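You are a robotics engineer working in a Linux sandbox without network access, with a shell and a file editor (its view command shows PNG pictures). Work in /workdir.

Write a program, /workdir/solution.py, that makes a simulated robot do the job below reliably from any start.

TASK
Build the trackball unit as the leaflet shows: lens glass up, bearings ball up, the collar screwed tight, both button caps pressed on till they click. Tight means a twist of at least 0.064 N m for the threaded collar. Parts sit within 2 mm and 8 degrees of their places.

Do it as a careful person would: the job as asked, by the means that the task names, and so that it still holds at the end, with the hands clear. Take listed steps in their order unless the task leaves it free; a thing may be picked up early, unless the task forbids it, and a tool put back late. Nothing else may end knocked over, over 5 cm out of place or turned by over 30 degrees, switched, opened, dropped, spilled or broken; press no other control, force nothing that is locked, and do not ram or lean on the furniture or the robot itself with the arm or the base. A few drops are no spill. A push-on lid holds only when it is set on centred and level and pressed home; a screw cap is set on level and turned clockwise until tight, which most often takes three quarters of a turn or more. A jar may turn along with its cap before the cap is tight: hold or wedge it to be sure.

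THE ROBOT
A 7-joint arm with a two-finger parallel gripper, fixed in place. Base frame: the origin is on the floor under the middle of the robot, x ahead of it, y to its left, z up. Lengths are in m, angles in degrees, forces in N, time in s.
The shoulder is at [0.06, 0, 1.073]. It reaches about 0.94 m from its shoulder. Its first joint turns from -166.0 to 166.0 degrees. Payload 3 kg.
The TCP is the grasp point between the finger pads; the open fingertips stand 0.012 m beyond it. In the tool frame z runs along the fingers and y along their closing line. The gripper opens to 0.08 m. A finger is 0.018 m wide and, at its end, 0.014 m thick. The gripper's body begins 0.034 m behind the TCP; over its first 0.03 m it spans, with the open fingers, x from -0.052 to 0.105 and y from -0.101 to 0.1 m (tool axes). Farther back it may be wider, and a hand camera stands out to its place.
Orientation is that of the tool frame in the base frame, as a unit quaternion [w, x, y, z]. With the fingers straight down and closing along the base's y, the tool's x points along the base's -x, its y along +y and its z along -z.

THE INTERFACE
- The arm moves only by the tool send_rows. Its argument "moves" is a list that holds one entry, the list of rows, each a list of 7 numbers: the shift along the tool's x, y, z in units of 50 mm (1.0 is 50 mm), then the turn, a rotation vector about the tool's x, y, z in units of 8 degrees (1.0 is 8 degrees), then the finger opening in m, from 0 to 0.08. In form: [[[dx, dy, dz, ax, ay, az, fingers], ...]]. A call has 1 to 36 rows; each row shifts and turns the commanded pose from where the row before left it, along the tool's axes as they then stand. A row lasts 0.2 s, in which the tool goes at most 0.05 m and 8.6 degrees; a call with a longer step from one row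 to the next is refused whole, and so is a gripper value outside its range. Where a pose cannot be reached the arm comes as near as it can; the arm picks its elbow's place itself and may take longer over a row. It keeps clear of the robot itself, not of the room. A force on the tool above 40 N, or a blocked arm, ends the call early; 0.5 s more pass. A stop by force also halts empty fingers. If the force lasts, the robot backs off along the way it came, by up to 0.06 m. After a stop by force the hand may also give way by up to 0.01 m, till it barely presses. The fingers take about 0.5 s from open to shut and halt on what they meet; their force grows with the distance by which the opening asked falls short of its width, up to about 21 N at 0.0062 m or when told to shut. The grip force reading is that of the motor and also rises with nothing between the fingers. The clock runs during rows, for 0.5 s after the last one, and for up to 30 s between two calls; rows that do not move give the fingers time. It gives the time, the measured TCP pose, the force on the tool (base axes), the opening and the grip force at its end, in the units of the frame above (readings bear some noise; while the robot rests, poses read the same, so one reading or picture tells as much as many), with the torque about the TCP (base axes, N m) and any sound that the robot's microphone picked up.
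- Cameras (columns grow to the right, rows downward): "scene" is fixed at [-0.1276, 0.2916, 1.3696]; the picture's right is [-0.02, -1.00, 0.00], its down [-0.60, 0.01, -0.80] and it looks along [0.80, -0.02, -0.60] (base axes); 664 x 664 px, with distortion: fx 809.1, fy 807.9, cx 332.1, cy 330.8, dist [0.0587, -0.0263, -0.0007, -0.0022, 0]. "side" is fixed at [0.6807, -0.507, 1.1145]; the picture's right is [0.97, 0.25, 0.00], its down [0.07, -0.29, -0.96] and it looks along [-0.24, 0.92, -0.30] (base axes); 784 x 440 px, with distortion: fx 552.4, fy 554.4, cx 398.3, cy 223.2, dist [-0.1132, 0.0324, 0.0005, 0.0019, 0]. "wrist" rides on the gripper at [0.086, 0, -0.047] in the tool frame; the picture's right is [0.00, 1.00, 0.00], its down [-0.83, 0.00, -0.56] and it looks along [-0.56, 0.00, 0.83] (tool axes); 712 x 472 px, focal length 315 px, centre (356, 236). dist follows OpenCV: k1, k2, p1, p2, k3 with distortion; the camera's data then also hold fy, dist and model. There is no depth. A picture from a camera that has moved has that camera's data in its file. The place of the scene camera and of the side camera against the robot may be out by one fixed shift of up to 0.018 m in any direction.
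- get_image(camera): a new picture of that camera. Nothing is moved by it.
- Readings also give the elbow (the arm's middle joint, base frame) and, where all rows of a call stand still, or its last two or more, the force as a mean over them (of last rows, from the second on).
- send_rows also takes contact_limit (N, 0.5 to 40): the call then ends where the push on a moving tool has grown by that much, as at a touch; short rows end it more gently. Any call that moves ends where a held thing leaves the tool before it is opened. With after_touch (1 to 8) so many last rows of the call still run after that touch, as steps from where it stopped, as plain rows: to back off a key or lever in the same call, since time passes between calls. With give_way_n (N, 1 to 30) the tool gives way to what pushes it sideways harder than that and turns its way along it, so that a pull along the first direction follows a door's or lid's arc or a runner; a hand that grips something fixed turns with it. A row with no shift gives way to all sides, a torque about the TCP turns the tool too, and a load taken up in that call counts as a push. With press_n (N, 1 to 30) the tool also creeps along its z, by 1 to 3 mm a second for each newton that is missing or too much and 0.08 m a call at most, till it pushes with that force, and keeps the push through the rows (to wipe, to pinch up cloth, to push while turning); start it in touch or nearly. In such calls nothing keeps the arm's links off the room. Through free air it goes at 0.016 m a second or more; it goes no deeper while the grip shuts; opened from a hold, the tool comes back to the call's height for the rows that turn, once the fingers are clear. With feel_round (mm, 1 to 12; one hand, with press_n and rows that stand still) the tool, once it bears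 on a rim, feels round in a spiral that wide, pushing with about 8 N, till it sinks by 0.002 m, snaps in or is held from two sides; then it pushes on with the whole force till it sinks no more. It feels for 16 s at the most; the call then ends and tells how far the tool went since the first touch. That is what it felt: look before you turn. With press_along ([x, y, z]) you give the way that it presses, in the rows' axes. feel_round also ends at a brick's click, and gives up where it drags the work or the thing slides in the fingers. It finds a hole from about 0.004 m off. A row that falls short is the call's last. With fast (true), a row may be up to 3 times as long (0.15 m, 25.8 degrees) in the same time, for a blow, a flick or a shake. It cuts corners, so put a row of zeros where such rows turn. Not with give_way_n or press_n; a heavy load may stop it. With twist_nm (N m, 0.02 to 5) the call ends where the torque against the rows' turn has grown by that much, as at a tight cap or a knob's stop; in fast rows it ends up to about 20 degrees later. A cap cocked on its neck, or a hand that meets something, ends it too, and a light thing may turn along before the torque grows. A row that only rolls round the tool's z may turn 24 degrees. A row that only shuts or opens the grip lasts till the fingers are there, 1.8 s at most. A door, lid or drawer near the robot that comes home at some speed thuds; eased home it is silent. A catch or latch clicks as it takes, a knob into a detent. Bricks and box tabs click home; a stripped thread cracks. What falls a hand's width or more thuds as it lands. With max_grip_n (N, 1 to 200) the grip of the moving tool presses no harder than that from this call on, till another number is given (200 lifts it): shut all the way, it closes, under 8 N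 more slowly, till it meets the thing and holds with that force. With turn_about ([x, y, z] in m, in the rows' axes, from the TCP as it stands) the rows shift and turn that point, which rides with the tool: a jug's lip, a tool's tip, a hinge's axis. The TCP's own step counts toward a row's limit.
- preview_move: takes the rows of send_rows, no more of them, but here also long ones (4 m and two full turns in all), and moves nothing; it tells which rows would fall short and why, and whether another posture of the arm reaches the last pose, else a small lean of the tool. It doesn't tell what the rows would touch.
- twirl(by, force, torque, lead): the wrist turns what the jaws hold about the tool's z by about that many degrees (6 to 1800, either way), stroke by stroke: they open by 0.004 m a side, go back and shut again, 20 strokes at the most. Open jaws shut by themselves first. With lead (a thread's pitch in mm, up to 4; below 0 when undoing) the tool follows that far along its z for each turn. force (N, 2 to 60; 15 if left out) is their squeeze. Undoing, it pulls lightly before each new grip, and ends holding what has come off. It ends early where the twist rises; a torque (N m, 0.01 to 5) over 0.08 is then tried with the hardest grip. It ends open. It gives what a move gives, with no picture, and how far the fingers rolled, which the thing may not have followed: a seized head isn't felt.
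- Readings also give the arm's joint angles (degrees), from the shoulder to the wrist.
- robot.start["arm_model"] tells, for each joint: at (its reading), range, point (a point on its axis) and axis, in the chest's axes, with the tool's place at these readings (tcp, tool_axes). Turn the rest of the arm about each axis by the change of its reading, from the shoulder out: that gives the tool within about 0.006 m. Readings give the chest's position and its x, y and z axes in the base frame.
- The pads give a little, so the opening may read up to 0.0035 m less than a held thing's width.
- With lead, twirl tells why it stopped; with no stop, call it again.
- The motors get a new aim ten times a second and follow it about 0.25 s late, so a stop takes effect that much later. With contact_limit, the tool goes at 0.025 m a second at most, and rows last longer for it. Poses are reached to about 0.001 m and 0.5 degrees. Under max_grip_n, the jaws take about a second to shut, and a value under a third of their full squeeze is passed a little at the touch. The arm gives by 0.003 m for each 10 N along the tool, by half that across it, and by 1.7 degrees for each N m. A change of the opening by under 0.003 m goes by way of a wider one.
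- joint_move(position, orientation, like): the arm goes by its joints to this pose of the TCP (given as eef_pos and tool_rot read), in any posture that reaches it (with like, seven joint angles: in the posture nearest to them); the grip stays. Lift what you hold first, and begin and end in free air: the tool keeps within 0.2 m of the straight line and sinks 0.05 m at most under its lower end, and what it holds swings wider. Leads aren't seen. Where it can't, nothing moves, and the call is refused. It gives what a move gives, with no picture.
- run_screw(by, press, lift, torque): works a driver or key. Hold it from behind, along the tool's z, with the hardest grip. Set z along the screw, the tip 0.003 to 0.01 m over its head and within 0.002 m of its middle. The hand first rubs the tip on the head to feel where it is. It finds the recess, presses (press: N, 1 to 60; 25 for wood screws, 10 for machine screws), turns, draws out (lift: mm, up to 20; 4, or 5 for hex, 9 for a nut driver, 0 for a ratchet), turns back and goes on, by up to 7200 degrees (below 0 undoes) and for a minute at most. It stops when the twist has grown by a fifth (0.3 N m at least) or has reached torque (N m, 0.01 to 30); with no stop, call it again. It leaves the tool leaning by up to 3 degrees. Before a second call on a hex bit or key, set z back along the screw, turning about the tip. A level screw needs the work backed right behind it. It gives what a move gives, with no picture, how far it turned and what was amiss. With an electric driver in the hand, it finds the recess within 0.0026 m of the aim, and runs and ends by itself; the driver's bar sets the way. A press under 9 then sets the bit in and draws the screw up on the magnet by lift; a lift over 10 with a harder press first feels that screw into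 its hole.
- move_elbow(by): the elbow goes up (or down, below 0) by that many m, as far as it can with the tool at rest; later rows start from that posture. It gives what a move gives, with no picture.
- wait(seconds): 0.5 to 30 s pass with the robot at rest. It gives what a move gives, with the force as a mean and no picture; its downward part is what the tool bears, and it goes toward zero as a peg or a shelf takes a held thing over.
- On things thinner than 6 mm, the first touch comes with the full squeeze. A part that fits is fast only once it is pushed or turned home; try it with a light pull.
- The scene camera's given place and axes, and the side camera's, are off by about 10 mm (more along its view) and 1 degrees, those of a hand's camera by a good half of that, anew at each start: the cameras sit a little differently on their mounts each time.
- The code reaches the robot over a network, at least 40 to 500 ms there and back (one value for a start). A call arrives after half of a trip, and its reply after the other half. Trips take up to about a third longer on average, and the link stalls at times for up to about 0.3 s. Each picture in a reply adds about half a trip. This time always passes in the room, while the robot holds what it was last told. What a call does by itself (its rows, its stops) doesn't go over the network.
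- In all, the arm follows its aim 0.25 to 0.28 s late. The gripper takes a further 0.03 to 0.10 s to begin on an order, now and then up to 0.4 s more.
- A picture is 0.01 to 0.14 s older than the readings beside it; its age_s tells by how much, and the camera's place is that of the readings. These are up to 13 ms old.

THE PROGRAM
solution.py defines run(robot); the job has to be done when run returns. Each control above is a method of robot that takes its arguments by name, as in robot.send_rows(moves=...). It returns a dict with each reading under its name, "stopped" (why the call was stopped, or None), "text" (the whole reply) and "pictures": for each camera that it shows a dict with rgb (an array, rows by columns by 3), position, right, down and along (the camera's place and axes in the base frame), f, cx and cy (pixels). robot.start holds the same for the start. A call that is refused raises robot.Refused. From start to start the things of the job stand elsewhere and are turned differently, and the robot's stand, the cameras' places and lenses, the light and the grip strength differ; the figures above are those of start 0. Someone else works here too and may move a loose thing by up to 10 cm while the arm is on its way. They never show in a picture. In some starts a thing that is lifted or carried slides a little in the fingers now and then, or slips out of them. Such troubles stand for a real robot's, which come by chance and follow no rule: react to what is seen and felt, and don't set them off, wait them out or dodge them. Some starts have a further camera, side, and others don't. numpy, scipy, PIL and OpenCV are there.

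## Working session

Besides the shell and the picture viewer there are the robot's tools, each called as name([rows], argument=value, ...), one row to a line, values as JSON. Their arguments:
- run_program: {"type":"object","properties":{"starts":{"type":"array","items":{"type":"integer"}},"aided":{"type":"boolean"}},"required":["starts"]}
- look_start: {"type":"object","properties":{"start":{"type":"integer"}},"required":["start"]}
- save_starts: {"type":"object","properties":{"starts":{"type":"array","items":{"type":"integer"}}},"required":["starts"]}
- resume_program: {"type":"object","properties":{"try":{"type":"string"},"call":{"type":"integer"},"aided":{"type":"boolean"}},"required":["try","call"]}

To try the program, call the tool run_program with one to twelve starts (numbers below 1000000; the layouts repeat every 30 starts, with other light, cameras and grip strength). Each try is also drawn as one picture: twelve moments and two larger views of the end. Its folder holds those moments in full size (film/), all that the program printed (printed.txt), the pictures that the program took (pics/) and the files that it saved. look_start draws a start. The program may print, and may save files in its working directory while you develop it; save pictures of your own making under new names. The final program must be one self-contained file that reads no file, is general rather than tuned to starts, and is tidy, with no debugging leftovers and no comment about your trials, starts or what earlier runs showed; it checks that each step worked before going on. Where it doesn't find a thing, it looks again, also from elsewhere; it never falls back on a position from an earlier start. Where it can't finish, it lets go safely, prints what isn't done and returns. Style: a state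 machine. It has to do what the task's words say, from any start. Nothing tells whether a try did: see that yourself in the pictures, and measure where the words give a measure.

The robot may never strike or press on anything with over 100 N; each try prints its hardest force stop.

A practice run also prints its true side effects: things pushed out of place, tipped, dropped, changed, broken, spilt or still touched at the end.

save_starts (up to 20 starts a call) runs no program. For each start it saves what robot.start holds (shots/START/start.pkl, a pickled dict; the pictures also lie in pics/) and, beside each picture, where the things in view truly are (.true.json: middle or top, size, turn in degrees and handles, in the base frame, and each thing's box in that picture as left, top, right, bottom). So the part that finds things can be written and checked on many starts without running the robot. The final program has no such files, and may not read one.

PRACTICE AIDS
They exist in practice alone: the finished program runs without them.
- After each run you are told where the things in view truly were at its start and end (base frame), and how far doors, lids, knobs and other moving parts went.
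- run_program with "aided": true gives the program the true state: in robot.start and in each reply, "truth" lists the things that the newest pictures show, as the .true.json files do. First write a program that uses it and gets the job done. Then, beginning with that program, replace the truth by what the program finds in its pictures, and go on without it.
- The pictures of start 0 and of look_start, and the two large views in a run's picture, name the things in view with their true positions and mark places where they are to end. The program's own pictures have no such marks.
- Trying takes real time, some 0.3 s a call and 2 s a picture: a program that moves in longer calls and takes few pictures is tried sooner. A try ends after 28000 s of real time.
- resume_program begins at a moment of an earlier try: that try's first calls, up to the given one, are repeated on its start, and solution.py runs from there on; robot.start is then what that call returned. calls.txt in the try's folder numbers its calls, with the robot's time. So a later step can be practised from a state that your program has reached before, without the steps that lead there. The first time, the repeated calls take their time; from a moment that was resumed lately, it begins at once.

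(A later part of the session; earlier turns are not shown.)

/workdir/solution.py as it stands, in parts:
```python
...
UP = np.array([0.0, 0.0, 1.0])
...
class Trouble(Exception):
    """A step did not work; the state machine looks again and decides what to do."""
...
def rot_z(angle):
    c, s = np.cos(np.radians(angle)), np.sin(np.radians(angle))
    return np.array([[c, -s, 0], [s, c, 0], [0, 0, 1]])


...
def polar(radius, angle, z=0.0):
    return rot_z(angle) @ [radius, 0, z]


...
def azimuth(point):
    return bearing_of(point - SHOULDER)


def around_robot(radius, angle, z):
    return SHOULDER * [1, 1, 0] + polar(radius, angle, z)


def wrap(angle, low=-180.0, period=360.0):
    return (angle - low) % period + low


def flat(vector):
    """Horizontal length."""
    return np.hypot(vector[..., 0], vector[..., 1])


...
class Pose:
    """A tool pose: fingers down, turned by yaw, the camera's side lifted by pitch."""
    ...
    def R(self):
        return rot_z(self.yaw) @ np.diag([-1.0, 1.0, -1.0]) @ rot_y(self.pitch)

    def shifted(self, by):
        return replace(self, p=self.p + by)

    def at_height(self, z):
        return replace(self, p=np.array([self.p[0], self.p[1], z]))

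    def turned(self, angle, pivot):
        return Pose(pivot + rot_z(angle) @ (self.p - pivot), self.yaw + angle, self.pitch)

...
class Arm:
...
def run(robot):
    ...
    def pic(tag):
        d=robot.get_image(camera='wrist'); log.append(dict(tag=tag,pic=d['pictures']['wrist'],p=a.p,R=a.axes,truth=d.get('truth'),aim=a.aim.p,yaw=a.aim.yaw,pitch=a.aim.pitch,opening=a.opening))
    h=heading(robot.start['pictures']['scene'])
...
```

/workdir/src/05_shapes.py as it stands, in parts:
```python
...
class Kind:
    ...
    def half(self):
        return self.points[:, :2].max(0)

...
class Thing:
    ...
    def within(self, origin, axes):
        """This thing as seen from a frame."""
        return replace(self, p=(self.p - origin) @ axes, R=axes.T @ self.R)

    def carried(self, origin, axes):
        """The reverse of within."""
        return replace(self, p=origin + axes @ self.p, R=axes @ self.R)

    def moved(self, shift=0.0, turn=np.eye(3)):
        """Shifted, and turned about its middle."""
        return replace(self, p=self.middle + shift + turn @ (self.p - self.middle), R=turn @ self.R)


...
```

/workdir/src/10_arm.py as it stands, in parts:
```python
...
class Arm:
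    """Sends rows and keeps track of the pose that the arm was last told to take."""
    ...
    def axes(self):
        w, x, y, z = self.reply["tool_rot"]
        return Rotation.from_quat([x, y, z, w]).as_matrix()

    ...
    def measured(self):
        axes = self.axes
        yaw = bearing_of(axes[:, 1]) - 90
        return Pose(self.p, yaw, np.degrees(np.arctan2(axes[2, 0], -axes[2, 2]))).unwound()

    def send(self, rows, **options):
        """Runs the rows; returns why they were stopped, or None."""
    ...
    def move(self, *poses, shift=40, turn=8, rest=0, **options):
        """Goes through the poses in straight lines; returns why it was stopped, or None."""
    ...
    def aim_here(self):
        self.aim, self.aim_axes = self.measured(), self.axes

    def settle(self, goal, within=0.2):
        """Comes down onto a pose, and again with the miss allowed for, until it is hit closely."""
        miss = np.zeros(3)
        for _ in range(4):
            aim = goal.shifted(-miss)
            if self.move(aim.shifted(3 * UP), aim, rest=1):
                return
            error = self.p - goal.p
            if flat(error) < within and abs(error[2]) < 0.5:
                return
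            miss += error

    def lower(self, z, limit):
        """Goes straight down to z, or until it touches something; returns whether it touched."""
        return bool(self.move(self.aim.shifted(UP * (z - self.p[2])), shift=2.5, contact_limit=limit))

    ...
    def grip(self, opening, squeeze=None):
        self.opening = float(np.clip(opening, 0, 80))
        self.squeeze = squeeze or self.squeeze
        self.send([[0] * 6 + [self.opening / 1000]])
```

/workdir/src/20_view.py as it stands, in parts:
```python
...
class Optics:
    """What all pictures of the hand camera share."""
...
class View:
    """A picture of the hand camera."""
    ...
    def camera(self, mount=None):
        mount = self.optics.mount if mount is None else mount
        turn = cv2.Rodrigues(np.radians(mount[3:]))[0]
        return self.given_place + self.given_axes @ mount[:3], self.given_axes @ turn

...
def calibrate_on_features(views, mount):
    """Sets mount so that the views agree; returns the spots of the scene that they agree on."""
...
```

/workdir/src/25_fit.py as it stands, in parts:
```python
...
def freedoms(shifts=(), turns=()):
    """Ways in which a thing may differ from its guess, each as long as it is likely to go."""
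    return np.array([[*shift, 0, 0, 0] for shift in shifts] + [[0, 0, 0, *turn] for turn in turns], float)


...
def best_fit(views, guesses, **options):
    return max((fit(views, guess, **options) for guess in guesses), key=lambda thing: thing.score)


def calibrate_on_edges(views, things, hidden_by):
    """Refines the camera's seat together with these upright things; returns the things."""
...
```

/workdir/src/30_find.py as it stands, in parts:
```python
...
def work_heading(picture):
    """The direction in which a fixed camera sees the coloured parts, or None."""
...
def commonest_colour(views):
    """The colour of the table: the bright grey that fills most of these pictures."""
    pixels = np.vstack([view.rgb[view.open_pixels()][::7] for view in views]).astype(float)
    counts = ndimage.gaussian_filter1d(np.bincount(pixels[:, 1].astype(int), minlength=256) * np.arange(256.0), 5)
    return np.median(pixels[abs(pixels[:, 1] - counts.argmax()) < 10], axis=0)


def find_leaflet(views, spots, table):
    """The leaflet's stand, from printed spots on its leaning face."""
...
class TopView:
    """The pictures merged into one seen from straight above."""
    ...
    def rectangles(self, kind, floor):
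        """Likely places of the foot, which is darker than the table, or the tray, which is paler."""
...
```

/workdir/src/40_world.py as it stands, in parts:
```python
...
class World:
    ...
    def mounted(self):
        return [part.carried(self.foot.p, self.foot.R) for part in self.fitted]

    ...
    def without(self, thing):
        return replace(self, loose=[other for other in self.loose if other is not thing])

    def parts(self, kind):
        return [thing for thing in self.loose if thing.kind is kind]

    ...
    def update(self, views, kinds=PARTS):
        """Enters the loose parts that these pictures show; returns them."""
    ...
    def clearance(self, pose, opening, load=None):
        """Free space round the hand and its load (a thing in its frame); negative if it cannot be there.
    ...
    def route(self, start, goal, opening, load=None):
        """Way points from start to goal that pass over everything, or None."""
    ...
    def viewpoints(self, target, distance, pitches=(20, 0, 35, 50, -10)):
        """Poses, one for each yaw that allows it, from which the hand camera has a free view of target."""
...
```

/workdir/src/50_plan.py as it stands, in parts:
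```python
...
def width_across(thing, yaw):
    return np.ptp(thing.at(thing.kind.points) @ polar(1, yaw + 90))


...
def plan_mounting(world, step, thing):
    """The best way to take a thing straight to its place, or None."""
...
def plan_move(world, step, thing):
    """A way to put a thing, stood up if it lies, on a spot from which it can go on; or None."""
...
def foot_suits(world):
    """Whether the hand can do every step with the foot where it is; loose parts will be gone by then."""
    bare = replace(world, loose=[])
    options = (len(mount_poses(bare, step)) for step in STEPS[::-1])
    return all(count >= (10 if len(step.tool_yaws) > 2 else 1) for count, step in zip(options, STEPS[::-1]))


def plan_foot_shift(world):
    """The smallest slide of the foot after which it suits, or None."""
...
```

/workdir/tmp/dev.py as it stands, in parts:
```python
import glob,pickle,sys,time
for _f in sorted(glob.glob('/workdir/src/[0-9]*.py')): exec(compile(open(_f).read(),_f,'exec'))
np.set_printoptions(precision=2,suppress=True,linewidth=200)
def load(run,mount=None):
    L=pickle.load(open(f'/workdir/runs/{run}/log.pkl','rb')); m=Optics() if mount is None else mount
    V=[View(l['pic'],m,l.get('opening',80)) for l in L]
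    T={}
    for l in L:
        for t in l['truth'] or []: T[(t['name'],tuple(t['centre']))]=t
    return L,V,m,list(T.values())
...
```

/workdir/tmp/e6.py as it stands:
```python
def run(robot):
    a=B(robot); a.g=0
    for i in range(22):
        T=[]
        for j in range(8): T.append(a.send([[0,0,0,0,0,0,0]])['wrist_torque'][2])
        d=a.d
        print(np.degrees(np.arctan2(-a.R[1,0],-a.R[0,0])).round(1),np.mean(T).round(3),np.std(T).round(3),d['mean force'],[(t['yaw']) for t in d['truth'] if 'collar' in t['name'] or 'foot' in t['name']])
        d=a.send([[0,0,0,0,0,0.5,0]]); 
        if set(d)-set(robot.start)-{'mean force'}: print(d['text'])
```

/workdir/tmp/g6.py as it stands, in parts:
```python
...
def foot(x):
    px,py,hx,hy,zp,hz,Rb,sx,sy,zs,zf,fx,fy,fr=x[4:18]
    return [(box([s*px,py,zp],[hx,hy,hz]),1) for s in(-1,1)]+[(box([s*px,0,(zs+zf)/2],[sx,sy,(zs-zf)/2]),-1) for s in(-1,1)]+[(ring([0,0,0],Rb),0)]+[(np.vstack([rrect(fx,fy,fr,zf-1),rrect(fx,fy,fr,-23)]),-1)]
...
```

```bash
cd /workdir; python3 - <<'E'
import re
p='src/10_arm.py'; s=open(p).read()
old=s[s.index('    def settle('):s.index('    def lower(')]
new='''    def settle(self, goal, point=np.zeros(3), within=0.2, drop=3.0):
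        """Comes down onto a pose, and again with the miss allowed for, until this tool point is spot on."""
        miss = np.zeros(3)
        for _ in range(5):
            aim = goal.shifted(-miss)
            if self.move(aim.shifted(drop * UP), aim, rest=1):
                raise Trouble("the hand was stopped")
            error = self.p + self.axes @ point - goal.p - goal.R @ point
            if flat(error) < within and abs(error[2]) < 0.6:
                return
            miss += 0.8 * error

'''
s=s.replace(old,new); open(p,'w').write(s)
E
cat > src/60_hand.py <<'E'
# ---------------------------------------------------------------- looking and carrying

HELD = freedoms([(0.6, 0, 0), (0, 0.3, 0), (0, 0, 1.5)], [(0, 3, 0), (0, 0, 1)])   # in the tool's axes
PRECISELY = freedoms([(3, 0, 0), (0, 3, 0)], [(0, 0, 3)])
SQUEEZE = {BOARD: 12, BALL: 16, COLLAR: 16}


def turned_ways(ways, axes):
    return np.c_[ways[:, :3] @ axes.T, ways[:, 3:] @ axes.T]


class Hand:
    """The arm and its camera at work among the things of the world."""

    def __init__(self, robot):
        self.robot = robot
        self.arm = Arm(robot)
        self.world = World()
        self.optics = Optics()
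        self.load = None    # the held part, in the tool's frame

    @property
    def held(self):
        return self.load.carried(self.arm.p, self.arm.axes)

    def picture(self):
        return View(self.robot.get_image(camera="wrist")["pictures"]["wrist"], self.optics, self.arm.width)

    def hiding(self, view, thing):
        """The bodies that may stand between the camera and a thing."""
        things = self.world.things + ([self.load.carried(view.tcp, view.tool_axes)] if self.load else [])
        eye, bodies = view.camera()[0], []
        for other in things:
            if other.kind not in (TRAY, STAND) and (other.kind is not thing.kind or flat(other.p - thing.p) > 9):
                for body in other.bodies:
                    low, high = body[:, 2].min(), body[:, 2].max()
                    above = low > thing.p[2] + 2 and flat(body.mean(0) - thing.p) < thing.kind.half.max()
                    nearer = flat(body.mean(0) - eye) < flat(thing.middle - eye) - 3 and high > thing.p[2] + 2
                    if above or nearer:
                        bodies.append(body)
        return bodies

    def refit(self, view, thing, ways=ON_LEVEL, reaches=(5, 3, 2, 2)):
        return fit([view], thing, ways, reaches, self.hiding(view, thing))

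    def travel(self, goal):
        self.arm.aim_here()
        way = self.world.route(self.arm.aim, goal, self.arm.width, self.load)
        if way is None:
            raise Trouble("there is no free way")
        stopped = self.arm.move(*way, shift=25 if self.load else 40, rest=2)
        if stopped:
            raise Trouble(stopped)

    def look_from(self, pose):
        self.travel(pose)
        return self.picture()

    def inspect(self, target, turns=(0, 90), distance=150):
        """Pictures of a spot from sides that are about these angles apart."""
        poses = self.world.viewpoints(target, distance) or self.world.viewpoints(target, distance + 90)
        if not poses:
            return []
        self.arm.grip(80)

        def nearest(yaw):
            return min(poses, key=lambda pose: abs(wrap(pose.yaw - yaw)))

        first = min(poses, key=lambda pose: abs(pose.yaw - self.arm.aim.yaw) / 10 + sum(
            abs(wrap(nearest(pose.yaw + turn).yaw - pose.yaw - turn)) for turn in turns))
        chosen = {pose.yaw: pose for pose in (nearest(first.yaw + turn) for turn in turns)}
        order = sorted(chosen, reverse=bool(self.arm.aim.yaw > np.mean(list(chosen))))
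        return [self.look_from(chosen[yaw]) for yaw in order]

    def take(self, transfer):
        """Grips a thing, after a last look at it, and measures how it sits in the fingers."""
        arm, thing, grasp = self.arm, transfer.thing, transfer.grasp
        arm.grip(transfer.opening)
        lowest = (FINGER @ grasp.R[2]).min() + grasp.p[2]
        view = self.look_from(grasp.shifted(UP * (thing.at(thing.kind.points)[:, 2].max() + 10 - lowest)))
        seen = self.refit(view, thing, reaches=(7, 4, 2, 2))
        if seen.score < 0.35 or flat(seen.p - thing.p) > 4:
            raise Trouble(f"the {thing.kind.name} is not where it was")
        turn = wrap(seen.yaw - thing.yaw) if thing.kind in KEYED else 0
        grasp = grasp.turned(turn, thing.p).shifted(seen.p - thing.p)
        arm.settle(grasp.at_height(arm.p[2] - 3), within=0.5)
        if arm.lower(grasp.p[2] + 2.5, limit=5):
            raise Trouble("the fingers met something")
        arm.settle(grasp.shifted(arm.aim.p * [1, 1, 0] - arm.p * [1, 1, 0]), within=1.5, drop=2.5)
        arm.grip(0, SQUEEZE.get(thing.kind, 20))
        if not -3.5 < arm.width - width_across(seen, grasp.yaw) < 1.5:
            raise Trouble(f"the fingers did not get the {thing.kind.name}")
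        view = self.picture()
        across = view.tool_axes[:, 1]
        if thing.kind is not FOOT:
            self.world = self.world.without(thing)
        seen = self.refit(view, seen.moved(across * ((view.tcp - seen.middle) @ across)), PRECISELY, (4, 2, 2))
        self.load = seen.within(view.tcp, view.tool_axes)

    def check_load(self, view):
        """Measures again how the held part sits; it may have slid."""
        guess = self.load.carried(view.tcp, view.tool_axes)
        guesses = [guess.moved(-UP * slid) for slid in (0, 2, 4, 7)]
        seen = best_fit([view], guesses, ways=turned_ways(HELD, view.tool_axes), reaches=(4, 2, 2))
        if seen.score < 0.3 or self.arm.width < 3:
            raise Trouble(f"the {guess.kind.name} is not in the fingers as it should be")
        self.load = seen.within(view.tcp, view.tool_axes)

    def pose_for(self, goal, about):
        """The tool pose, near the pose about, that brings the held part upright onto goal."""
        axis = self.load.R[:, 2]
        pitch = np.clip(np.degrees(np.arctan2(axis[0], -axis[2])), -12, 12)
        pose = Pose(np.zeros(3), about.yaw, pitch)
        if goal.kind in KEYED:
            period = 180 if goal.kind in CAPS else 360
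            miss = goal.yaw - self.load.carried(pose.p, pose.R).yaw
            pose = pose.turned(wrap(miss, -period / 2, period), pose.p)
        return pose.shifted(goal.p - pose.R @ self.load.p)

    def let_go(self, opening):
        """Opens the fingers and lifts them clear; returns the part as it was left."""
        part, self.load = self.held, None
        self.arm.grip(opening)
        self.arm.move(self.arm.aim.shifted(UP * (part.at(part.kind.points)[:, 2].max() + 24 - self.arm.p[2])),
                      shift=8, rest=2)
        return part

    def set_down(self, release, opening):
        """Puts the held part on the table."""
        self.travel(release.shifted(10 * UP))
        self.check_load(self.picture())
        self.arm.lower(release.p[2] - 1, limit=4)
        return self.let_go(opening)
E
cat > src/70_task.py <<'E'
# ---------------------------------------------------------------- the state machine

SEARCH = [(0, 0), (0, 0), *[polar(0.6, angle)[:2] for angle in (0, 180, 90, 270)]]


class Builder(Hand):
    """Each state is a method that returns the next state."""

    def __init__(self, robot):
        super().__init__(robot)
        self.heading = work_heading(robot.start["pictures"]["scene"])
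        self.overview = []
        self.transfer = None
        self.failures = 0

    @property
    def step(self):
        return STEPS[len(self.world.fitted)]

    def run(self, state):
        while state:
            try:
                state = state()
            except Trouble as trouble:
                print(f"{state.__name__}: {trouble}")
                self.failures += 1
                state = self.recover if self.failures < 3 else None

    def survey(self):
        heading, world = self.heading, self.world
        poses = [*[Pose(around_robot(510, heading + turn, 1000), heading + turn, -6) for turn in (-25, 0, 25)],
                 Pose(around_robot(560, heading + 20, 910), heading + 110, 30),
                 *[Pose(around_robot(610, heading + turn, 905), heading + turn + 180, 48) for turn in (20, 0, -20)],
                 Pose(around_robot(560, heading - 20, 910), heading - 110, 30)]
        for pose in poses:
            self.arm.move(pose, rest=2)
            self.overview.append(self.picture())
        views = self.overview
        self.optics.table_colour = commonest_colour(views[3:])
        world.leaflet = find_leaflet(views, calibrate_on_features(views, self.optics.mount), world.table)
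        hidden = world.leaflet.bodies
        world.top_view = TopView(views, around_robot(680, azimuth(world.leaflet.p), 0), world.table + 12, hidden)
        feet = [foot.moved(turn=rot_z(half)) for foot in world.top_view.rectangles(FOOT, world.table) for half in (0, 180)]
        world.foot = best_fit(views, feet, hidden_by=hidden, reaches=(6, 4, 3, 2))
        world.tray = best_fit(views, world.top_view.rectangles(TRAY, world.table),
                              hidden_by=hidden + world.foot.bodies, reaches=(6, 4, 3, 2))
        world.update(views)
        for board in world.parts(BOARD):
            world.stand = Thing(STAND, board.p - UP * STAND.height)
        return self.calibrate

    def calibrate(self):
        world = self.world
        views = self.inspect(world.foot.middle, (0, 90, 180, 270), 160)
        world.foot = best_fit(views, [world.foot, world.foot.moved(turn=rot_z(180))], ways=UPRIGHT, reaches=(8, 5, 3, 2))
        things = calibrate_on_edges(views + self.overview, [world.foot, *world.loose], self.hiding)
        rise = things[0].p[2] - world.table
        world.foot, world.table = things[0], things[0].p[2]
        world.loose = [new.moved(UP * (old.p[2] + rise - new.p[2])) for old, new in zip(world.loose, things[1:])]
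        return self.place_foot

    def place_foot(self):
        if foot_suits(self.world):
            return self.find_part
        transfer = plan_foot_shift(self.world)
        if transfer is None:
            return self.find_part
        self.take(transfer)
        self.arm.move(self.arm.aim.turned(transfer.release.yaw - transfer.grasp.yaw, self.arm.aim.p)
                      .shifted(transfer.release.p - transfer.grasp.p), shift=4, turn=2.5)
        self.world.foot = self.let_go(transfer.opening)
        views = self.inspect(self.world.foot.middle, (0, 90, 180), 160)
        self.world.foot = fit(views, self.world.foot.moved(UP * (self.world.table - self.world.foot.p[2])), reaches=(8, 5, 3, 2))
        return self.find_part

    def find_part(self):
        if len(self.world.fitted) == len(STEPS):
            return self.finish
        kind = self.step.kind
        for thing in self.world.parts(kind):
            views = self.inspect(thing.middle, distance=130 + 2 * kind.half.max())
            if any(found.kind is kind for found in self.world.update(views)):
                return self.pick
        raise Trouble(f"the {kind.name} is not to be seen")

    def pick(self):
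        thing = self.world.parts(self.step.kind)[0]
        self.transfer = plan_mounting(self.world, self.step, thing)
        if self.transfer:
            self.take(self.transfer)
            return self.insert
        self.transfer = plan_move(self.world, self.step, thing)
        if not self.transfer:
            raise Trouble(f"the {thing.kind.name} cannot be gripped where it is")
        self.take(self.transfer)
        self.world.loose.append(self.set_down(self.transfer.release, self.transfer.opening))
        return self.find_part

    def locate_place(self, view):
        """Measures where the foot stands, by the carrier when a part is to go into that."""
        world = self.world
        guide = world.mounted[1] if self.step.kind in (*SMALL, BALL) else world.foot
        seen = self.refit(view, guide, PRECISELY, (4, 2, 2))
        if seen.score < 0.3:
            raise Trouble("the foot is not where it was")
        return seen

    def insert(self):
        arm, step, release = self.arm, self.step, self.transfer.release
        self.travel(self.pose_for(step.goal(self.world.foot, step.entry + (14 if step.kind in CAPS else 4)), release))
        for offset in SEARCH:
            view = self.picture()
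            self.check_load(view)
            guide = self.locate_place(view)
            goal = Thing(step.kind, guide.at(step.at + [*offset, 0]), guide.R)
            goal.p[2] = self.world.table + step.entry + 1
            arm.settle(self.pose_for(goal, release), self.load.p)
            depth = step.entry + 1 - step.release
            touched = arm.lower(arm.p[2] - depth - (1.5 if step.release <= step.home or step.kind is COLLAR else 0), limit=4)
            height = self.held.p[2] - self.world.table
            self.note("lowered", touched, height)
            if step.kind in CAPS:
                return self.press
            if height < step.release + 1.2:
                return self.tighten if step.kind is COLLAR else self.release
            arm.move(arm.aim.shifted(UP * (step.entry + 4 - height)), rest=2)
        raise Trouble(f"the {step.kind.name} does not go in")

    def press(self):
        arm = self.arm
        arm.clicked = False
        arm.send([[0] * 7] * 2, press_n=15, feel_round=2)
        arm.aim_here()
        self.note("press", arm.reply["text"])
        if not arm.clicked:
            raise Trouble("the cap did not click")
        return self.release

    def tighten(self):
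        arm, world = self.arm, self.world
        start = arm.measured()
        yaws = azimuth(start.p) + np.arange(-100, 195, 6.0)
        free = [replace(world, foot=None, fitted=[]).clearance(replace(start, yaw=yaw, pitch=0), 64) > 5 for yaw in yaws]
        labels = ndimage.label(free)[0]
        yaws = yaws[labels == np.bincount(labels)[1:].argmax() + 1]
        for _ in range(30):
            rows = int((arm.aim.yaw - yaws[0]) / 12)
            stopped = rows > 0 and arm.send([[0, 0, 0, 0, 0, 1.5, 0]] * rows, press_n=3, twist_nm=0.08)
            arm.aim_here()
            self.note("stroke", rows, stopped)
            if stopped and arm.aim.yaw > yaws[0] + 45:
                twists = []
                for _ in range(16):
                    arm.move(arm.aim.turned(-2.5, arm.aim.p), rest=1)
                    twists.append(arm.reply["wrist_torque"][2])
                    if np.mean(twists[-2:]) > 0.14:
                        self.note("twists", twists)
                        return self.release
                self.note("twists", twists)
            arm.grip(64)
            arm.settle(Pose(np.array([*world.foot.p[:2], world.table + 52]), yaws[-1]), within=0.5)
            arm.grip(0)
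        raise Trouble("the collar does not get tight")

    def release(self):
        world, step = self.world, self.step
        self.let_go(width_across(self.held, self.arm.aim.yaw) + (5 if step.kind in SMALL else 9))
        view = self.picture()
        goal = step.goal(world.foot)
        if step.kind is COLLAR:
            world.foot = self.refit(view, world.foot, reaches=(8, 5, 3, 2))
        seen = self.refit(view, goal, freedoms([(0.3, 0, 0), (0, 0.3, 0), (0, 0, 3)], 2 * np.eye(3)))
        self.note("seen", seen.within(goal.p, goal.R).p, seen.tilt, wrap(seen.yaw - goal.yaw), seen.score)
        world.fitted.append(goal.within(world.foot.p, world.foot.R))
        return self.find_part

    def recover(self):
        return None

    def finish(self):
        self.arm.rise(100)
        print("The trackball unit is built.")

    def note(self, *words):
        pass


def run(robot):
    builder = Builder(robot)
    builder.run(builder.survey)
E
cat > src/dev_tail.py <<'E'


# ======== development only
import pickle, time, io, base64, traceback, os
KINDS = {k.name: k for k in (FOOT, TRAY, STAND, LEAFLET, *PARTS)}
class _P(pickle.Pickler):
    def persistent_id(self, o): return o.name if isinstance(o, Kind) else None
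    def reducer_override(self, o):
        if isinstance(o, type) and o.__name__ in ('Thing','World','Pose','Transfer','Optics','TopView'): return (str, (o.__name__,))
        if type(o).__name__ in ('Thing','World','Pose','Transfer','Optics','TopView'): return (dict, (dict(_cls=type(o).__name__, **o.__dict__),))
        return NotImplemented
class _U(pickle.Unpickler):
    def persistent_load(self, n): return KINDS[n]
def _rebuild(o):
    if isinstance(o, dict):
        d = {k: _rebuild(v) for k, v in o.items() if k != '_cls'}
        if '_cls' in o:
            x = object.__new__(globals()[o['_cls']]); x.__dict__.update(d); return x
        return d
    if isinstance(o, (list, tuple)): return type(o)(_rebuild(v) for v in o)
    return o
def _dumps(o):
    f = io.BytesIO(); _P(f).dump(o); return f.getvalue()
def _loads(b): return _rebuild(_U(io.BytesIO(b)).load())
def _fmt(w):
    if isinstance(w, (float, np.floating)): return f'{w:.2f}'
    if isinstance(w, np.ndarray): return str(w.round(2).tolist())
    return str(w)
class _Spy:
    def __init__(s, robot): s.r = robot; s.n = CALL0; s.start = robot.start; s.Refused = robot.Refused; s.pics = []; s.truth = {}; s.b = None; s.f = open('dev.log', 'w'); s.c = open('calls.log', 'w')
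    def __getattr__(s, name):
        def call(**k):
            d = getattr(s.r, name)(**k); s.n += 1
            if name == 'get_image':
                b = s.b; pic = dict(d['pictures'][k['camera']]); rgb = pic.pop('rgb')
                s.pics.append(dict(call=s.n, tag=b.tag, pic=pic, png=cv2.imencode('.png', rgb[:, :, ::-1])[1].tobytes(), opening=b.arm.width, truth=d.get('truth'), mount=b.optics.mount.copy(), table_colour=b.optics.table_colour, known=_dumps((replace(b.world, top_view=None), b.load))))
            else:
                ex = [l for l in d['text'].split('\n') if not l.split(':')[0] in ('time_s','eef_pos','tool_rot','wrist_force','wrist_torque','grip_width','finger_force','joint angles','elbow','chest position','chest axes',"joints allow a turn about the tool's z of")]
                print(s.n, s.b.tag, len(k.get('moves', [[]])[0]), {a: v for a, v in k.items() if a not in ('moves', 'max_grip_n')}, d['time_s'], (np.array(d['eef_pos'])*1000).round(1).tolist(), d['wrist_force'], d['wrist_torque'], d['grip_width'], d['finger_force'], ex, file=s.c, flush=True)
            if d.get('truth'): s.last = d['truth']
            return d
        return call
def run(robot):
    spy = _Spy(robot); t0 = time.time(); c0 = time.process_time()
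    b = object.__new__(Builder); spy.b = b; b.tag = ''
    def note(*w): print(spy.n, b.tag, *map(_fmt, w), file=spy.f, flush=True)
    if RESUME:
        b.robot = spy; b.arm = Arm(spy); st = _loads(base64.b64decode(RESUME)); b.arm.__dict__.update(st.pop('_arm')); first = st.pop('_state'); b.__dict__.update(st); b.overview = []
    else:
        b.__init__(spy); first = 'survey'
    b.note = note; snaps = {}
    def wrap_state(name):
        f = getattr(b, name)
        def g():
            k = len(b.world.fitted); b.tag = f'{name}:{STEPS[k].kind.name if k < len(STEPS) else "end"}{k}'
            st = {a: v for a, v in b.__dict__.items() if a not in ('robot', 'arm', 'overview') and not callable(v)}
            st['world'] = replace(b.world, top_view=None); st['_arm'] = {a: v for a, v in b.arm.__dict__.items() if a not in ('robot', 'reply')}; st['_state'] = name
            snaps[spy.n] = _dumps(st); note(f'>> t={b.arm.reply["time_s"]} real={time.time()-t0:.0f} cpu={time.process_time()-c0:.0f}')
            try: return f()
            except Trouble as e: note('TROUBLE', e); raise
        g.__name__ = name; setattr(b, name, g)
    for name in STATES: wrap_state(name)
    def spy_on(name):
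        f = getattr(b, name)
        def g(*a, **k):
            old = b.load; r = f(*a, **k)
            if name == 'refit': note(' refit', r.kind.name, 'd', r.p - a[1].p, wrap(r.yaw - a[1].yaw), 's', r.score)
            elif b.load: note(' ' + name, b.load.p, b.load.R[:2, 2] * 57.3, b.load.yaw, 's', b.load.score, 'w', b.arm.width)
            return r
        setattr(b, name, g)
    for name in ('refit', 'take', 'check_load'): spy_on(name)
    try: b.run(getattr(b, first))
    except Exception: print(traceback.format_exc()[-1500:])
    note('END', f'real={time.time()-t0:.0f}')
    pickle.dump(dict(pics=spy.pics, snaps=snaps, top=_dumps(b.world.top_view)), open('log.pkl', 'wb'))
E
cat > mk.py <<'E'
"""mk.py [final | RUN CALL]: assembles solution.py"""
import glob,sys,re,pickle,base64
src='\n'.join(open(f).read().rstrip('\n')+'\n\n' for f in sorted(glob.glob('/workdir/src/[0-9]*.py'))).rstrip('\n')+'\n'
if sys.argv[1:]!=['final']:
    body=src[src.index('class Builder'):]
    states=sorted(set(re.findall(r'self\.(\w+)(?![\w(.\[])',body)+['survey'])&set(re.findall(r'    def (\w+)\(self\):',body))-{'step'})
    tail=open('/workdir/src/dev_tail.py').read(); res='None'; c0=0
    if sys.argv[1:]:
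        ns={}; exec(src+'\nCALL0=0\n'+tail,ns)
        L=pickle.load(open(glob.glob(f'/workdir/runs/{sys.argv[1]}*/log.pkl')[0],'rb')); c0=int(sys.argv[2])
        st=ns['_loads'](L['snaps'][c0]); st['world'].top_view=ns['_loads'](L['top'])
        if sys.argv[3:]: st['_state']=sys.argv[3]
        tv=st['world'].top_view
        if tv is not None:
            for k,v in tv.__dict__.items(): setattr(tv,k,v.astype('float32'))
        pickle.dump(ns['_dumps'](st),open('/workdir/tmp/resume.pkl','wb'))
        import zlib
        res=f"base64.b64encode(__import__('zlib').decompress(base64.b64decode({base64.b64encode(zlib.compress(ns['_dumps'](st)))!r})))"
    src+=tail+f'STATES={states!r}\nCALL0={c0}\nRESUME={res}\n'
open('/workdir/solution.py','w').write(src); compile(src,'solution.py','exec'); print(len(src))
E
python3 mk.py; tail -3 solution.py
```

```text
76621
STATES=['calibrate', 'find_part', 'finish', 'insert', 'pick', 'place_foot', 'press', 'recover', 'release', 'survey', 'tighten']
CALL0=0
RESUME=None
```

run_program(starts=[0], aided=true)

```text
start 0: the program ran to its end; ended at 611 s after 382 calls; force stops 0; side effects: none; picture: runs/016_start0/film.png
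truly, at the start (base frame, m): weighted foot middle [0.545, 0.311, 0.757], turned -52.0 degrees; blue sensor board middle [0.435, 0.516, 0.755], turned -22.0 degrees; bearing carrier middle [0.651, 0.224, 0.747], turned 173.0 degrees; lens barrel middle [0.408, 0.433, 0.751], turned 70.0 degrees; ball bearing unit middle [0.397, 0.292, 0.748], turned -163.0 degrees; ball bearing unit middle [0.549, 0.204, 0.748], turned 12.0 degrees; ball bearing unit middle [0.42, 0.27, 0.748], turned 105.0 degrees; red ball middle [0.364, 0.368, 0.757], turned 116.0 degrees; threaded collar middle [0.718, 0.269, 0.766], turned 57.0 degrees; button cap middle [0.759, 0.098, 0.746], turned -60.0 degrees; button cap middle [0.641, 0.374, 0.746], turned 42.0 degrees
truly, at the end (base frame, m): weighted foot middle [0.545, 0.311, 0.757], turned -52.0 degrees; blue sensor board middle [0.545, 0.31, 0.766], turned -52.0 degrees; bearing carrier middle [0.545, 0.31, 0.772], turned -52.0 degrees; lens barrel middle [0.545, 0.31, 0.775], turned 68.0 degrees; ball bearing unit middle [0.535, 0.317, 0.783], turned -162.0 degrees; ball bearing unit middle [0.544, 0.298, 0.784], turned 52.0 degrees; ball bearing unit middle [0.556, 0.318, 0.782], turned 116.0 degrees; red ball middle [0.546, 0.311, 0.802], turned 113.0 degrees; threaded collar middle [0.545, 0.311, 0.782], turned 55.0 degrees; button cap middle [0.648, 0.21, 0.746], turned -55.0 degrees; button cap middle [0.575, 0.274, 0.763], turned -52.0 degrees; small parts tray middle [0.446, 0.468, 0.746], turned -42.0 degrees; leaflet middle [0.734, 0.487, 0.873], turned -50.0 degrees
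insert: stopped in row 17: the held thing left the tool; the commanded pose is now the measured one
```

```bash
cd /workdir; cut -c1-200 runs/016_start0/dev.log
```

```text
0 survey:board0 >> t=0.0 real=0 cpu=0
16 calibrate:board0 >> t=26.5 real=36 cpu=11
25 place_foot:board0 >> t=53.7 real=58 cpu=13
25 find_part:board0 >> t=53.7 real=58 cpu=13
31 pick:board0 >> t=69.3 real=71 cpu=14
34 pick:board0  refit board d [-0.52, -0.78, 0.0] 0.06 s 0.90
42 pick:board0  refit board d [0.08, 0.37, 0.0] 0.28 s 0.94
42 pick:board0  take [-0.67, 0.07, 10.14] [-0.08, -0.3] -90.32 s 0.94 w 43.10
42 insert:board0 >> t=85.3 real=84 cpu=14
44 insert:board0  check_load [-0.82, 0.07, 10.25] [-0.11, -0.3] -90.32 s 0.95 w 43.10
44 insert:board0  refit foot d [0.06, 0.43, 0.0] -0.02 s 0.67
50 insert:board0 lowered False 26.88
50 release:board0 >> t=97.2 real=98 cpu=15
53 release:board0  refit board d [-0.55, 0.39, -0.27] -0.52 s 0.81
53 release:board0 seen [-0.64, -0.2, -0.27] 0.50 -0.52 0.81
53 find_part:carrier1 >> t=99.6 real=101 cpu=15
58 pick:carrier1 >> t=107.9 real=109 cpu=15
61 pick:carrier1  refit carrier d [-0.34, 0.13, 0.0] -0.12 s 0.91
66 pick:carrier1  refit carrier d [-0.13, 0.1, 0.0] -0.12 s 0.92
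66 pick:carrier1  take [0.39, 0.06, 16.48] [-0.17, 0.2] 0.29 s 0.92 w 43.90
66 insert:carrier1 >> t=121.7 real=120 cpu=16
68 insert:carrier1  check_load [0.5, 0.08, 16.47] [-0.32, 0.2] 0.28 s 0.80 w 43.90
68 insert:carrier1  refit foot d [-0.28, -0.24, 0.0] -0.08 s 0.82
74 insert:carrier1 lowered False 25.55
74 release:carrier1 >> t=135.6 real=138 cpu=16
77 release:carrier1  refit carrier d [-0.02, -0.57, 0.17] 0.03 s 0.94
77 release:carrier1 seen [0.44, -0.37, 0.17] 0.03 0.03 0.94
77 find_part:lens2 >> t=138.2 real=142 cpu=16
82 pick:lens2 >> t=147.0 real=150 cpu=17
85 pick:lens2  refit lens d [-0.04, 0.18, 0.0] -5.07 s 0.93
94 pick:lens2  refit lens d [0.18, 0.21, 0.0] 0.01 s 0.85
94 pick:lens2  take [-0.48, 0.03, 18.9] [0.13, 0.06] -136.76 s 0.85 w 11.20
94 insert:lens2 >> t=166.0 real=164 cpu=17
96 insert:lens2  check_load [-0.6, 0.03, 19.1] [-1.5, 0.06] -136.75 s 0.86 w 11.20
96 insert:lens2  refit carrier d [-0.61, 0.23, 0.0] 0.07 s 0.91
102 insert:lens2 lowered False 33.45
102 release:lens2 >> t=177.5 real=177 cpu=17
105 release:lens2  refit lens d [-0.27, 0.43, 1.82] -0.04 s 0.32
105 release:lens2 seen [-0.5, 0.05, 1.82] 0.60 -0.04 0.32
105 find_part:bearing3 >> t=180.2 real=181 cpu=17
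110 pick:bearing3 >> t=188.4 real=188 cpu=18
113 pick:bearing3  refit bearing d [-0.05, -0.09, 0.0] -7.89 s 0.77
120 pick:bearing3  refit bearing d [-0.29, -0.12, 0.0] -0.04 s 0.56
120 pick:bearing3  take [-3.26, 0.06, 18.42] [0.18, -0.3] 30.50 s 0.56 w 8.90
120 insert:bearing3 >> t=202.2 real=199 cpu=18
122 insert:bearing3  check_load [-3.31, 0.07, 18.24] [0.29, -0.3] 30.50 s 0.56 w 8.90
122 insert:bearing3  refit carrier d [0.01, 0.56, 0.0] -0.36 s 0.93
128 insert:bearing3 lowered True 39.29
130 insert:bearing3  check_load [-3.04, -0.04, 22.36] [-0.3, -0.3] 30.50 s 0.56 w 8.90
130 insert:bearing3  refit carrier d [0.77, 1.1, 0.0] -0.54 s 0.86
136 insert:bearing3 lowered True 35.57
138 insert:bearing3  check_load [-2.94, 0.01, 26.66] [-0.77, -0.3] 30.49 s 0.50 w 8.90
138 insert:bearing3  refit carrier d [0.31, 0.65, 0.0] -0.19 s 0.84
144 insert:bearing3 lowered False 33.71
144 release:bearing3 >> t=230.9 real=237 cpu=19
147 release:bearing3  refit bearing d [0.01, -0.02, -0.27] 0.07 s 0.41
147 release:bearing3 seen [0.02, -0.01, -0.27] 0.35 0.07 0.41
147 find_part:bearing4 >> t=233.3 real=240 cpu=19
153 pick:bearing4 >> t=247.2 real=251 cpu=19
156 pick:bearing4  refit bearing d [-0.06, -0.05, 0.0] 0.94 s 0.72
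162 pick:bearing4  refit bearing d [0.55, -0.1, 0.0] -0.04 s 0.65
162 pick:bearing4  take [-3.23, 0.07, 18.28] [0.01, 0.13] 159.33 s 0.65 w 8.80
162 insert:bearing4 >> t=258.4 real=262 cpu=19
164 insert:bearing4  check_load [-3.22, 0.05, 18.18] [-0.06, 0.13] 159.33 s 0.70 w 8.80
164 insert:bearing4  refit carrier d [-0.63, 0.9, 0.0] -0.08 s 0.92
168 insert:bearing4 lowered True 38.44
170 insert:bearing4  check_load [-3.21, 0.06, 18.18] [-0.09, 0.13] 159.34 s 0.65 w 8.80
170 insert:bearing4  refit carrier d [-1.12, 1.01, 0.0] -1.00 s 0.89
176 insert:bearing4 lowered True 39.37
178 insert:bearing4  check_load [-3.19, -0.01, 22.15] [-0.25, 0.13] 159.33 s 0.67 w 8.80
178 insert:bearing4  refit carrier d [-1.01, 0.61, 0.0] -0.17 s 0.86
184 insert:bearing4 lowered True 35.39
184 release:bearing4 >> t=284.6 real=297 cpu=19
187 release:bearing4  refit bearing d [0.14, 0.31, 0.33] 0.05 s 0.16
187 release:bearing4 seen [-0.16, 0.3, 0.33] 0.13 0.05 0.16
187 find_part:bearing5 >> t=287.2 real=302 cpu=20
192 pick:bearing5 >> t=295.7 real=311 cpu=20
195 pick:bearing5  refit bearing d [-0.25, -0.25, 0.0] -0.75 s 0.75
200 pick:bearing5  refit bearing d [-0.07, 1.03, 0.0] -0.02 s 0.61
200 pick:bearing5  take [-4.04, -0.14, 18.68] [0.07, 0.25] -78.55 s 0.61 w 8.60
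200 insert:bearing5 >> t=305.6 real=322 cpu=20
202 insert:bearing5  check_load [-4.05, -0.18, 18.58] [0.08, 0.25] -78.55 s 0.56 w 8.60
202 insert:bearing5  refit carrier d [-0.43, -0.69, 0.0] -0.74 s 0.94
206 insert:bearing5 lowered True 37.96
208 insert:bearing5  check_load [-3.8, -0.1, 23.14] [-0.54, 0.25] -78.56 s 0.67 w 8.60
208 insert:bearing5  refit carrier d [-0.36, -1.49, 0.0] -0.64 s 0.83
214 insert:bearing5 lowered False 34.50
214 release:bearing5 >> t=322.7 real=350 cpu=20
217 release:bearing5  refit bearing d [-0.27, -0.02, 2.09] 0.04 s 0.23
217 release:bearing5 seen [-0.15, -0.23, 2.09] 0.09 0.04 0.23
217 find_part:ball6 >> t=325.6 real=355 cpu=20
222 pick:ball6 >> t=334.5 real=365 cpu=21
225 pick:ball6  refit ball d [0.25, 0.02, 0.0] -0.40 s 0.62
233 pick:ball6  refit ball d [-0.11, 0.0, 0.0] -0.07 s 0.69
233 pick:ball6  take [0.89, -0.04, 20.78] [-0.05, 0.39] -143.33 s 0.69 w 32.70
233 insert:ball6 >> t=352.2 real=380 cpu=21
235 insert:ball6  check_load [1.16, -0.19, 20.91] [0.38, 0.39] -143.31 s 0.50 w 32.70
235 insert:ball6  refit carrier d [-0.97, -0.68, 0.0] 0.18 s 0.90
241 insert:ball6 lowered False 47.02
243 insert:ball6  check_load [1.31, -0.25, 20.76] [-0.55, 0.39] -143.35 s 0.47 w 32.70
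243 insert:ball6  refit carrier d [-0.85, -1.02, 0.0] -0.03 s 0.93
249 insert:ball6 lowered True 47.15
251 insert:ball6  check_load [1.55, -0.14, 20.36] [-0.76, 0.39] -143.36 s 0.54 w 32.70
251 insert:ball6  refit carrier d [-0.77, -1.05, 0.0] -0.12 s 0.91
257 insert:ball6 lowered True 45.55
257 release:ball6 >> t=380.8 real=446 cpu=21
260 release:ball6  refit ball d [0.08, -0.25, 1.24] -0.29 s 0.69
260 release:ball6 seen [0.25, -0.09, 1.24] 0.07 -0.29 0.69
260 find_part:collar7 >> t=384.3 real=450 cpu=21
265 pick:collar7 >> t=392.8 real=459 cpu=22
268 pick:collar7  refit collar d [0.22, 0.2, 0.0] -1.91 s 0.74
274 pick:collar7  refit collar d [0.16, 0.24, 0.0] -0.70 s 0.82
274 pick:collar7  take [-0.18, 0.01, 34.23] [-0.27, 0.15] -139.61 s 0.82 w 53.60
274 insert:collar7 >> t=407.0 real=471 cpu=22
276 insert:collar7  check_load [-0.28, 0.0, 34.12] [0.36, 0.15] -139.57 s 0.72 w 53.60
276 insert:collar7  refit foot d [0.15, 0.19, 0.0] 0.02 s 0.82
282 insert:collar7 lowered True 20.70
282 tighten:collar7 >> t=420.4 real=491 cpu=22
283 tighten:collar7 stroke 8 None
290 tighten:collar7 stroke 24 None
299 tighten:collar7 stroke 24 None
305 tighten:collar7 stroke 24 None
313 tighten:collar7 stroke 24 stopped in row 11: the torque grew by the amount asked; the commanded pose is now the measured one
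316 tighten:collar7 twists [0.06, 0.07, 0.35]
316 release:collar7 >> t=502.0 real=633 cpu=22
319 release:collar7  refit foot d [0.32, -0.08, 0.0] 0.21 s 0.85
319 release:collar7  refit collar d [0.15, 0.19, 0.06] -0.08 s 0.71
319 release:collar7 seen [-0.06, 0.24, 0.06] 0.42 -0.08 0.71
319 find_part:orange cap8 >> t=505.2 real=638 cpu=22
324 pick:orange cap8 >> t=513.4 real=647 cpu=23
327 pick:orange cap8  refit orange cap d [0.06, 0.54, 0.0] -0.00 s 0.64
333 pick:orange cap8  refit orange cap d [-0.38, 0.22, 0.0] 0.55 s 0.55
333 pick:orange cap8  take [-6.06, -0.41, 16.57] [19.75, -0.04] 179.44 s 0.55 w 38.90
335 pick:orange cap8  check_load [-5.63, -0.19, 16.3] [21.61, 0.04] 179.63 s 0.92 w 38.90
338 find_part:orange cap8 >> t=533.9 real=671 cpu=23
344 pick:orange cap8 >> t=546.5 real=683 cpu=24
348 pick:orange cap8  refit orange cap d [1.0, 0.36, 0.0] -1.00 s 0.76
354 pick:orange cap8  refit orange cap d [-0.48, -0.1, 0.0] -0.95 s 0.55
354 pick:orange cap8  take [-0.52, -0.08, 17.26] [-0.22, -0.33] -178.88 s 0.55 w 38.90
354 insert:orange cap8 >> t=564.0 real=698 cpu=24
356 insert:orange cap8  check_load [-0.2, 0.1, 17.25] [-0.96, -0.32] 179.94 s 0.92 w 38.90
356 insert:orange cap8  refit foot d [-0.07, 0.08, 0.0] -0.04 s 0.59
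362 insert:orange cap8 lowered True 18.18
362 press:orange cap8 >> t=576.3 real=720 cpu=24
363 press:orange cap8 press time_s: 578.6
eef_pos: [0.5751, 0.2733, 0.7747]
tool_rot: [-0.002, 0.899, -0.437, 0.0]
wrist_force: [1.2, 0.2, 0.5]
mean force: [-1.44, -1.3, 9.35]
wrist_torque: [0.03, 0.02, -0.02]
grip_width: 0.0389
finger_force: 21.0
joint angles: [-1.5, 39.3, 27.9, 116.8, -34.0, 31.6, -77.5]
elbow: [0.3181, 0.0302, 1.2702]
joints allow a turn about the tool's z of: [260.0, -150.0]
the tool went since the first touch: [-0.0004, 0.0001, -0.0012]
chest position: [-0.0, -0.0, 1.0729]
chest axes: [[1.0, 0.0, 0.0001], [0.0, 1.0, 0.0], [-0.0001, 0.0, 1.0]]
heard: snap
stopped in row 2: it sank and bears again, or is held from two sides; the commanded pose is now the measured one
363 release:orange cap8 >> t=578.6 real=727 cpu=24
366 release:orange cap8  refit orange cap d [0.17, -0.15, 0.06] 0.31 s 0.93
366 release:orange cap8 seen [0.22, 0.04, 0.06] 2.17 0.31 0.93
366 find_part:white cap9 >> t=581.2 real=731 cpu=24
371 pick:white cap9 >> t=589.9 real=739 cpu=24
375 pick:white cap9  refit white cap d [-0.58, 0.86, 0.0] 1.29 s 0.61
381 pick:white cap9  refit white cap d [0.84, 0.58, 0.0] -0.91 s 0.42
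381 pick:white cap9  take [-0.08, 1.02, 16.48] [0.43, -0.07] 0.93 s 0.42 w 39.00
381 insert:white cap9 >> t=606.7 real=754 cpu=24
382 insert:white cap9 TROUBLE stopped in row 17: the held thing left the tool; the commanded pose is now the measured one
382 recover:white cap9 >> t=611.0 real=759 cpu=25
382 recover:white cap9 END real=759
```

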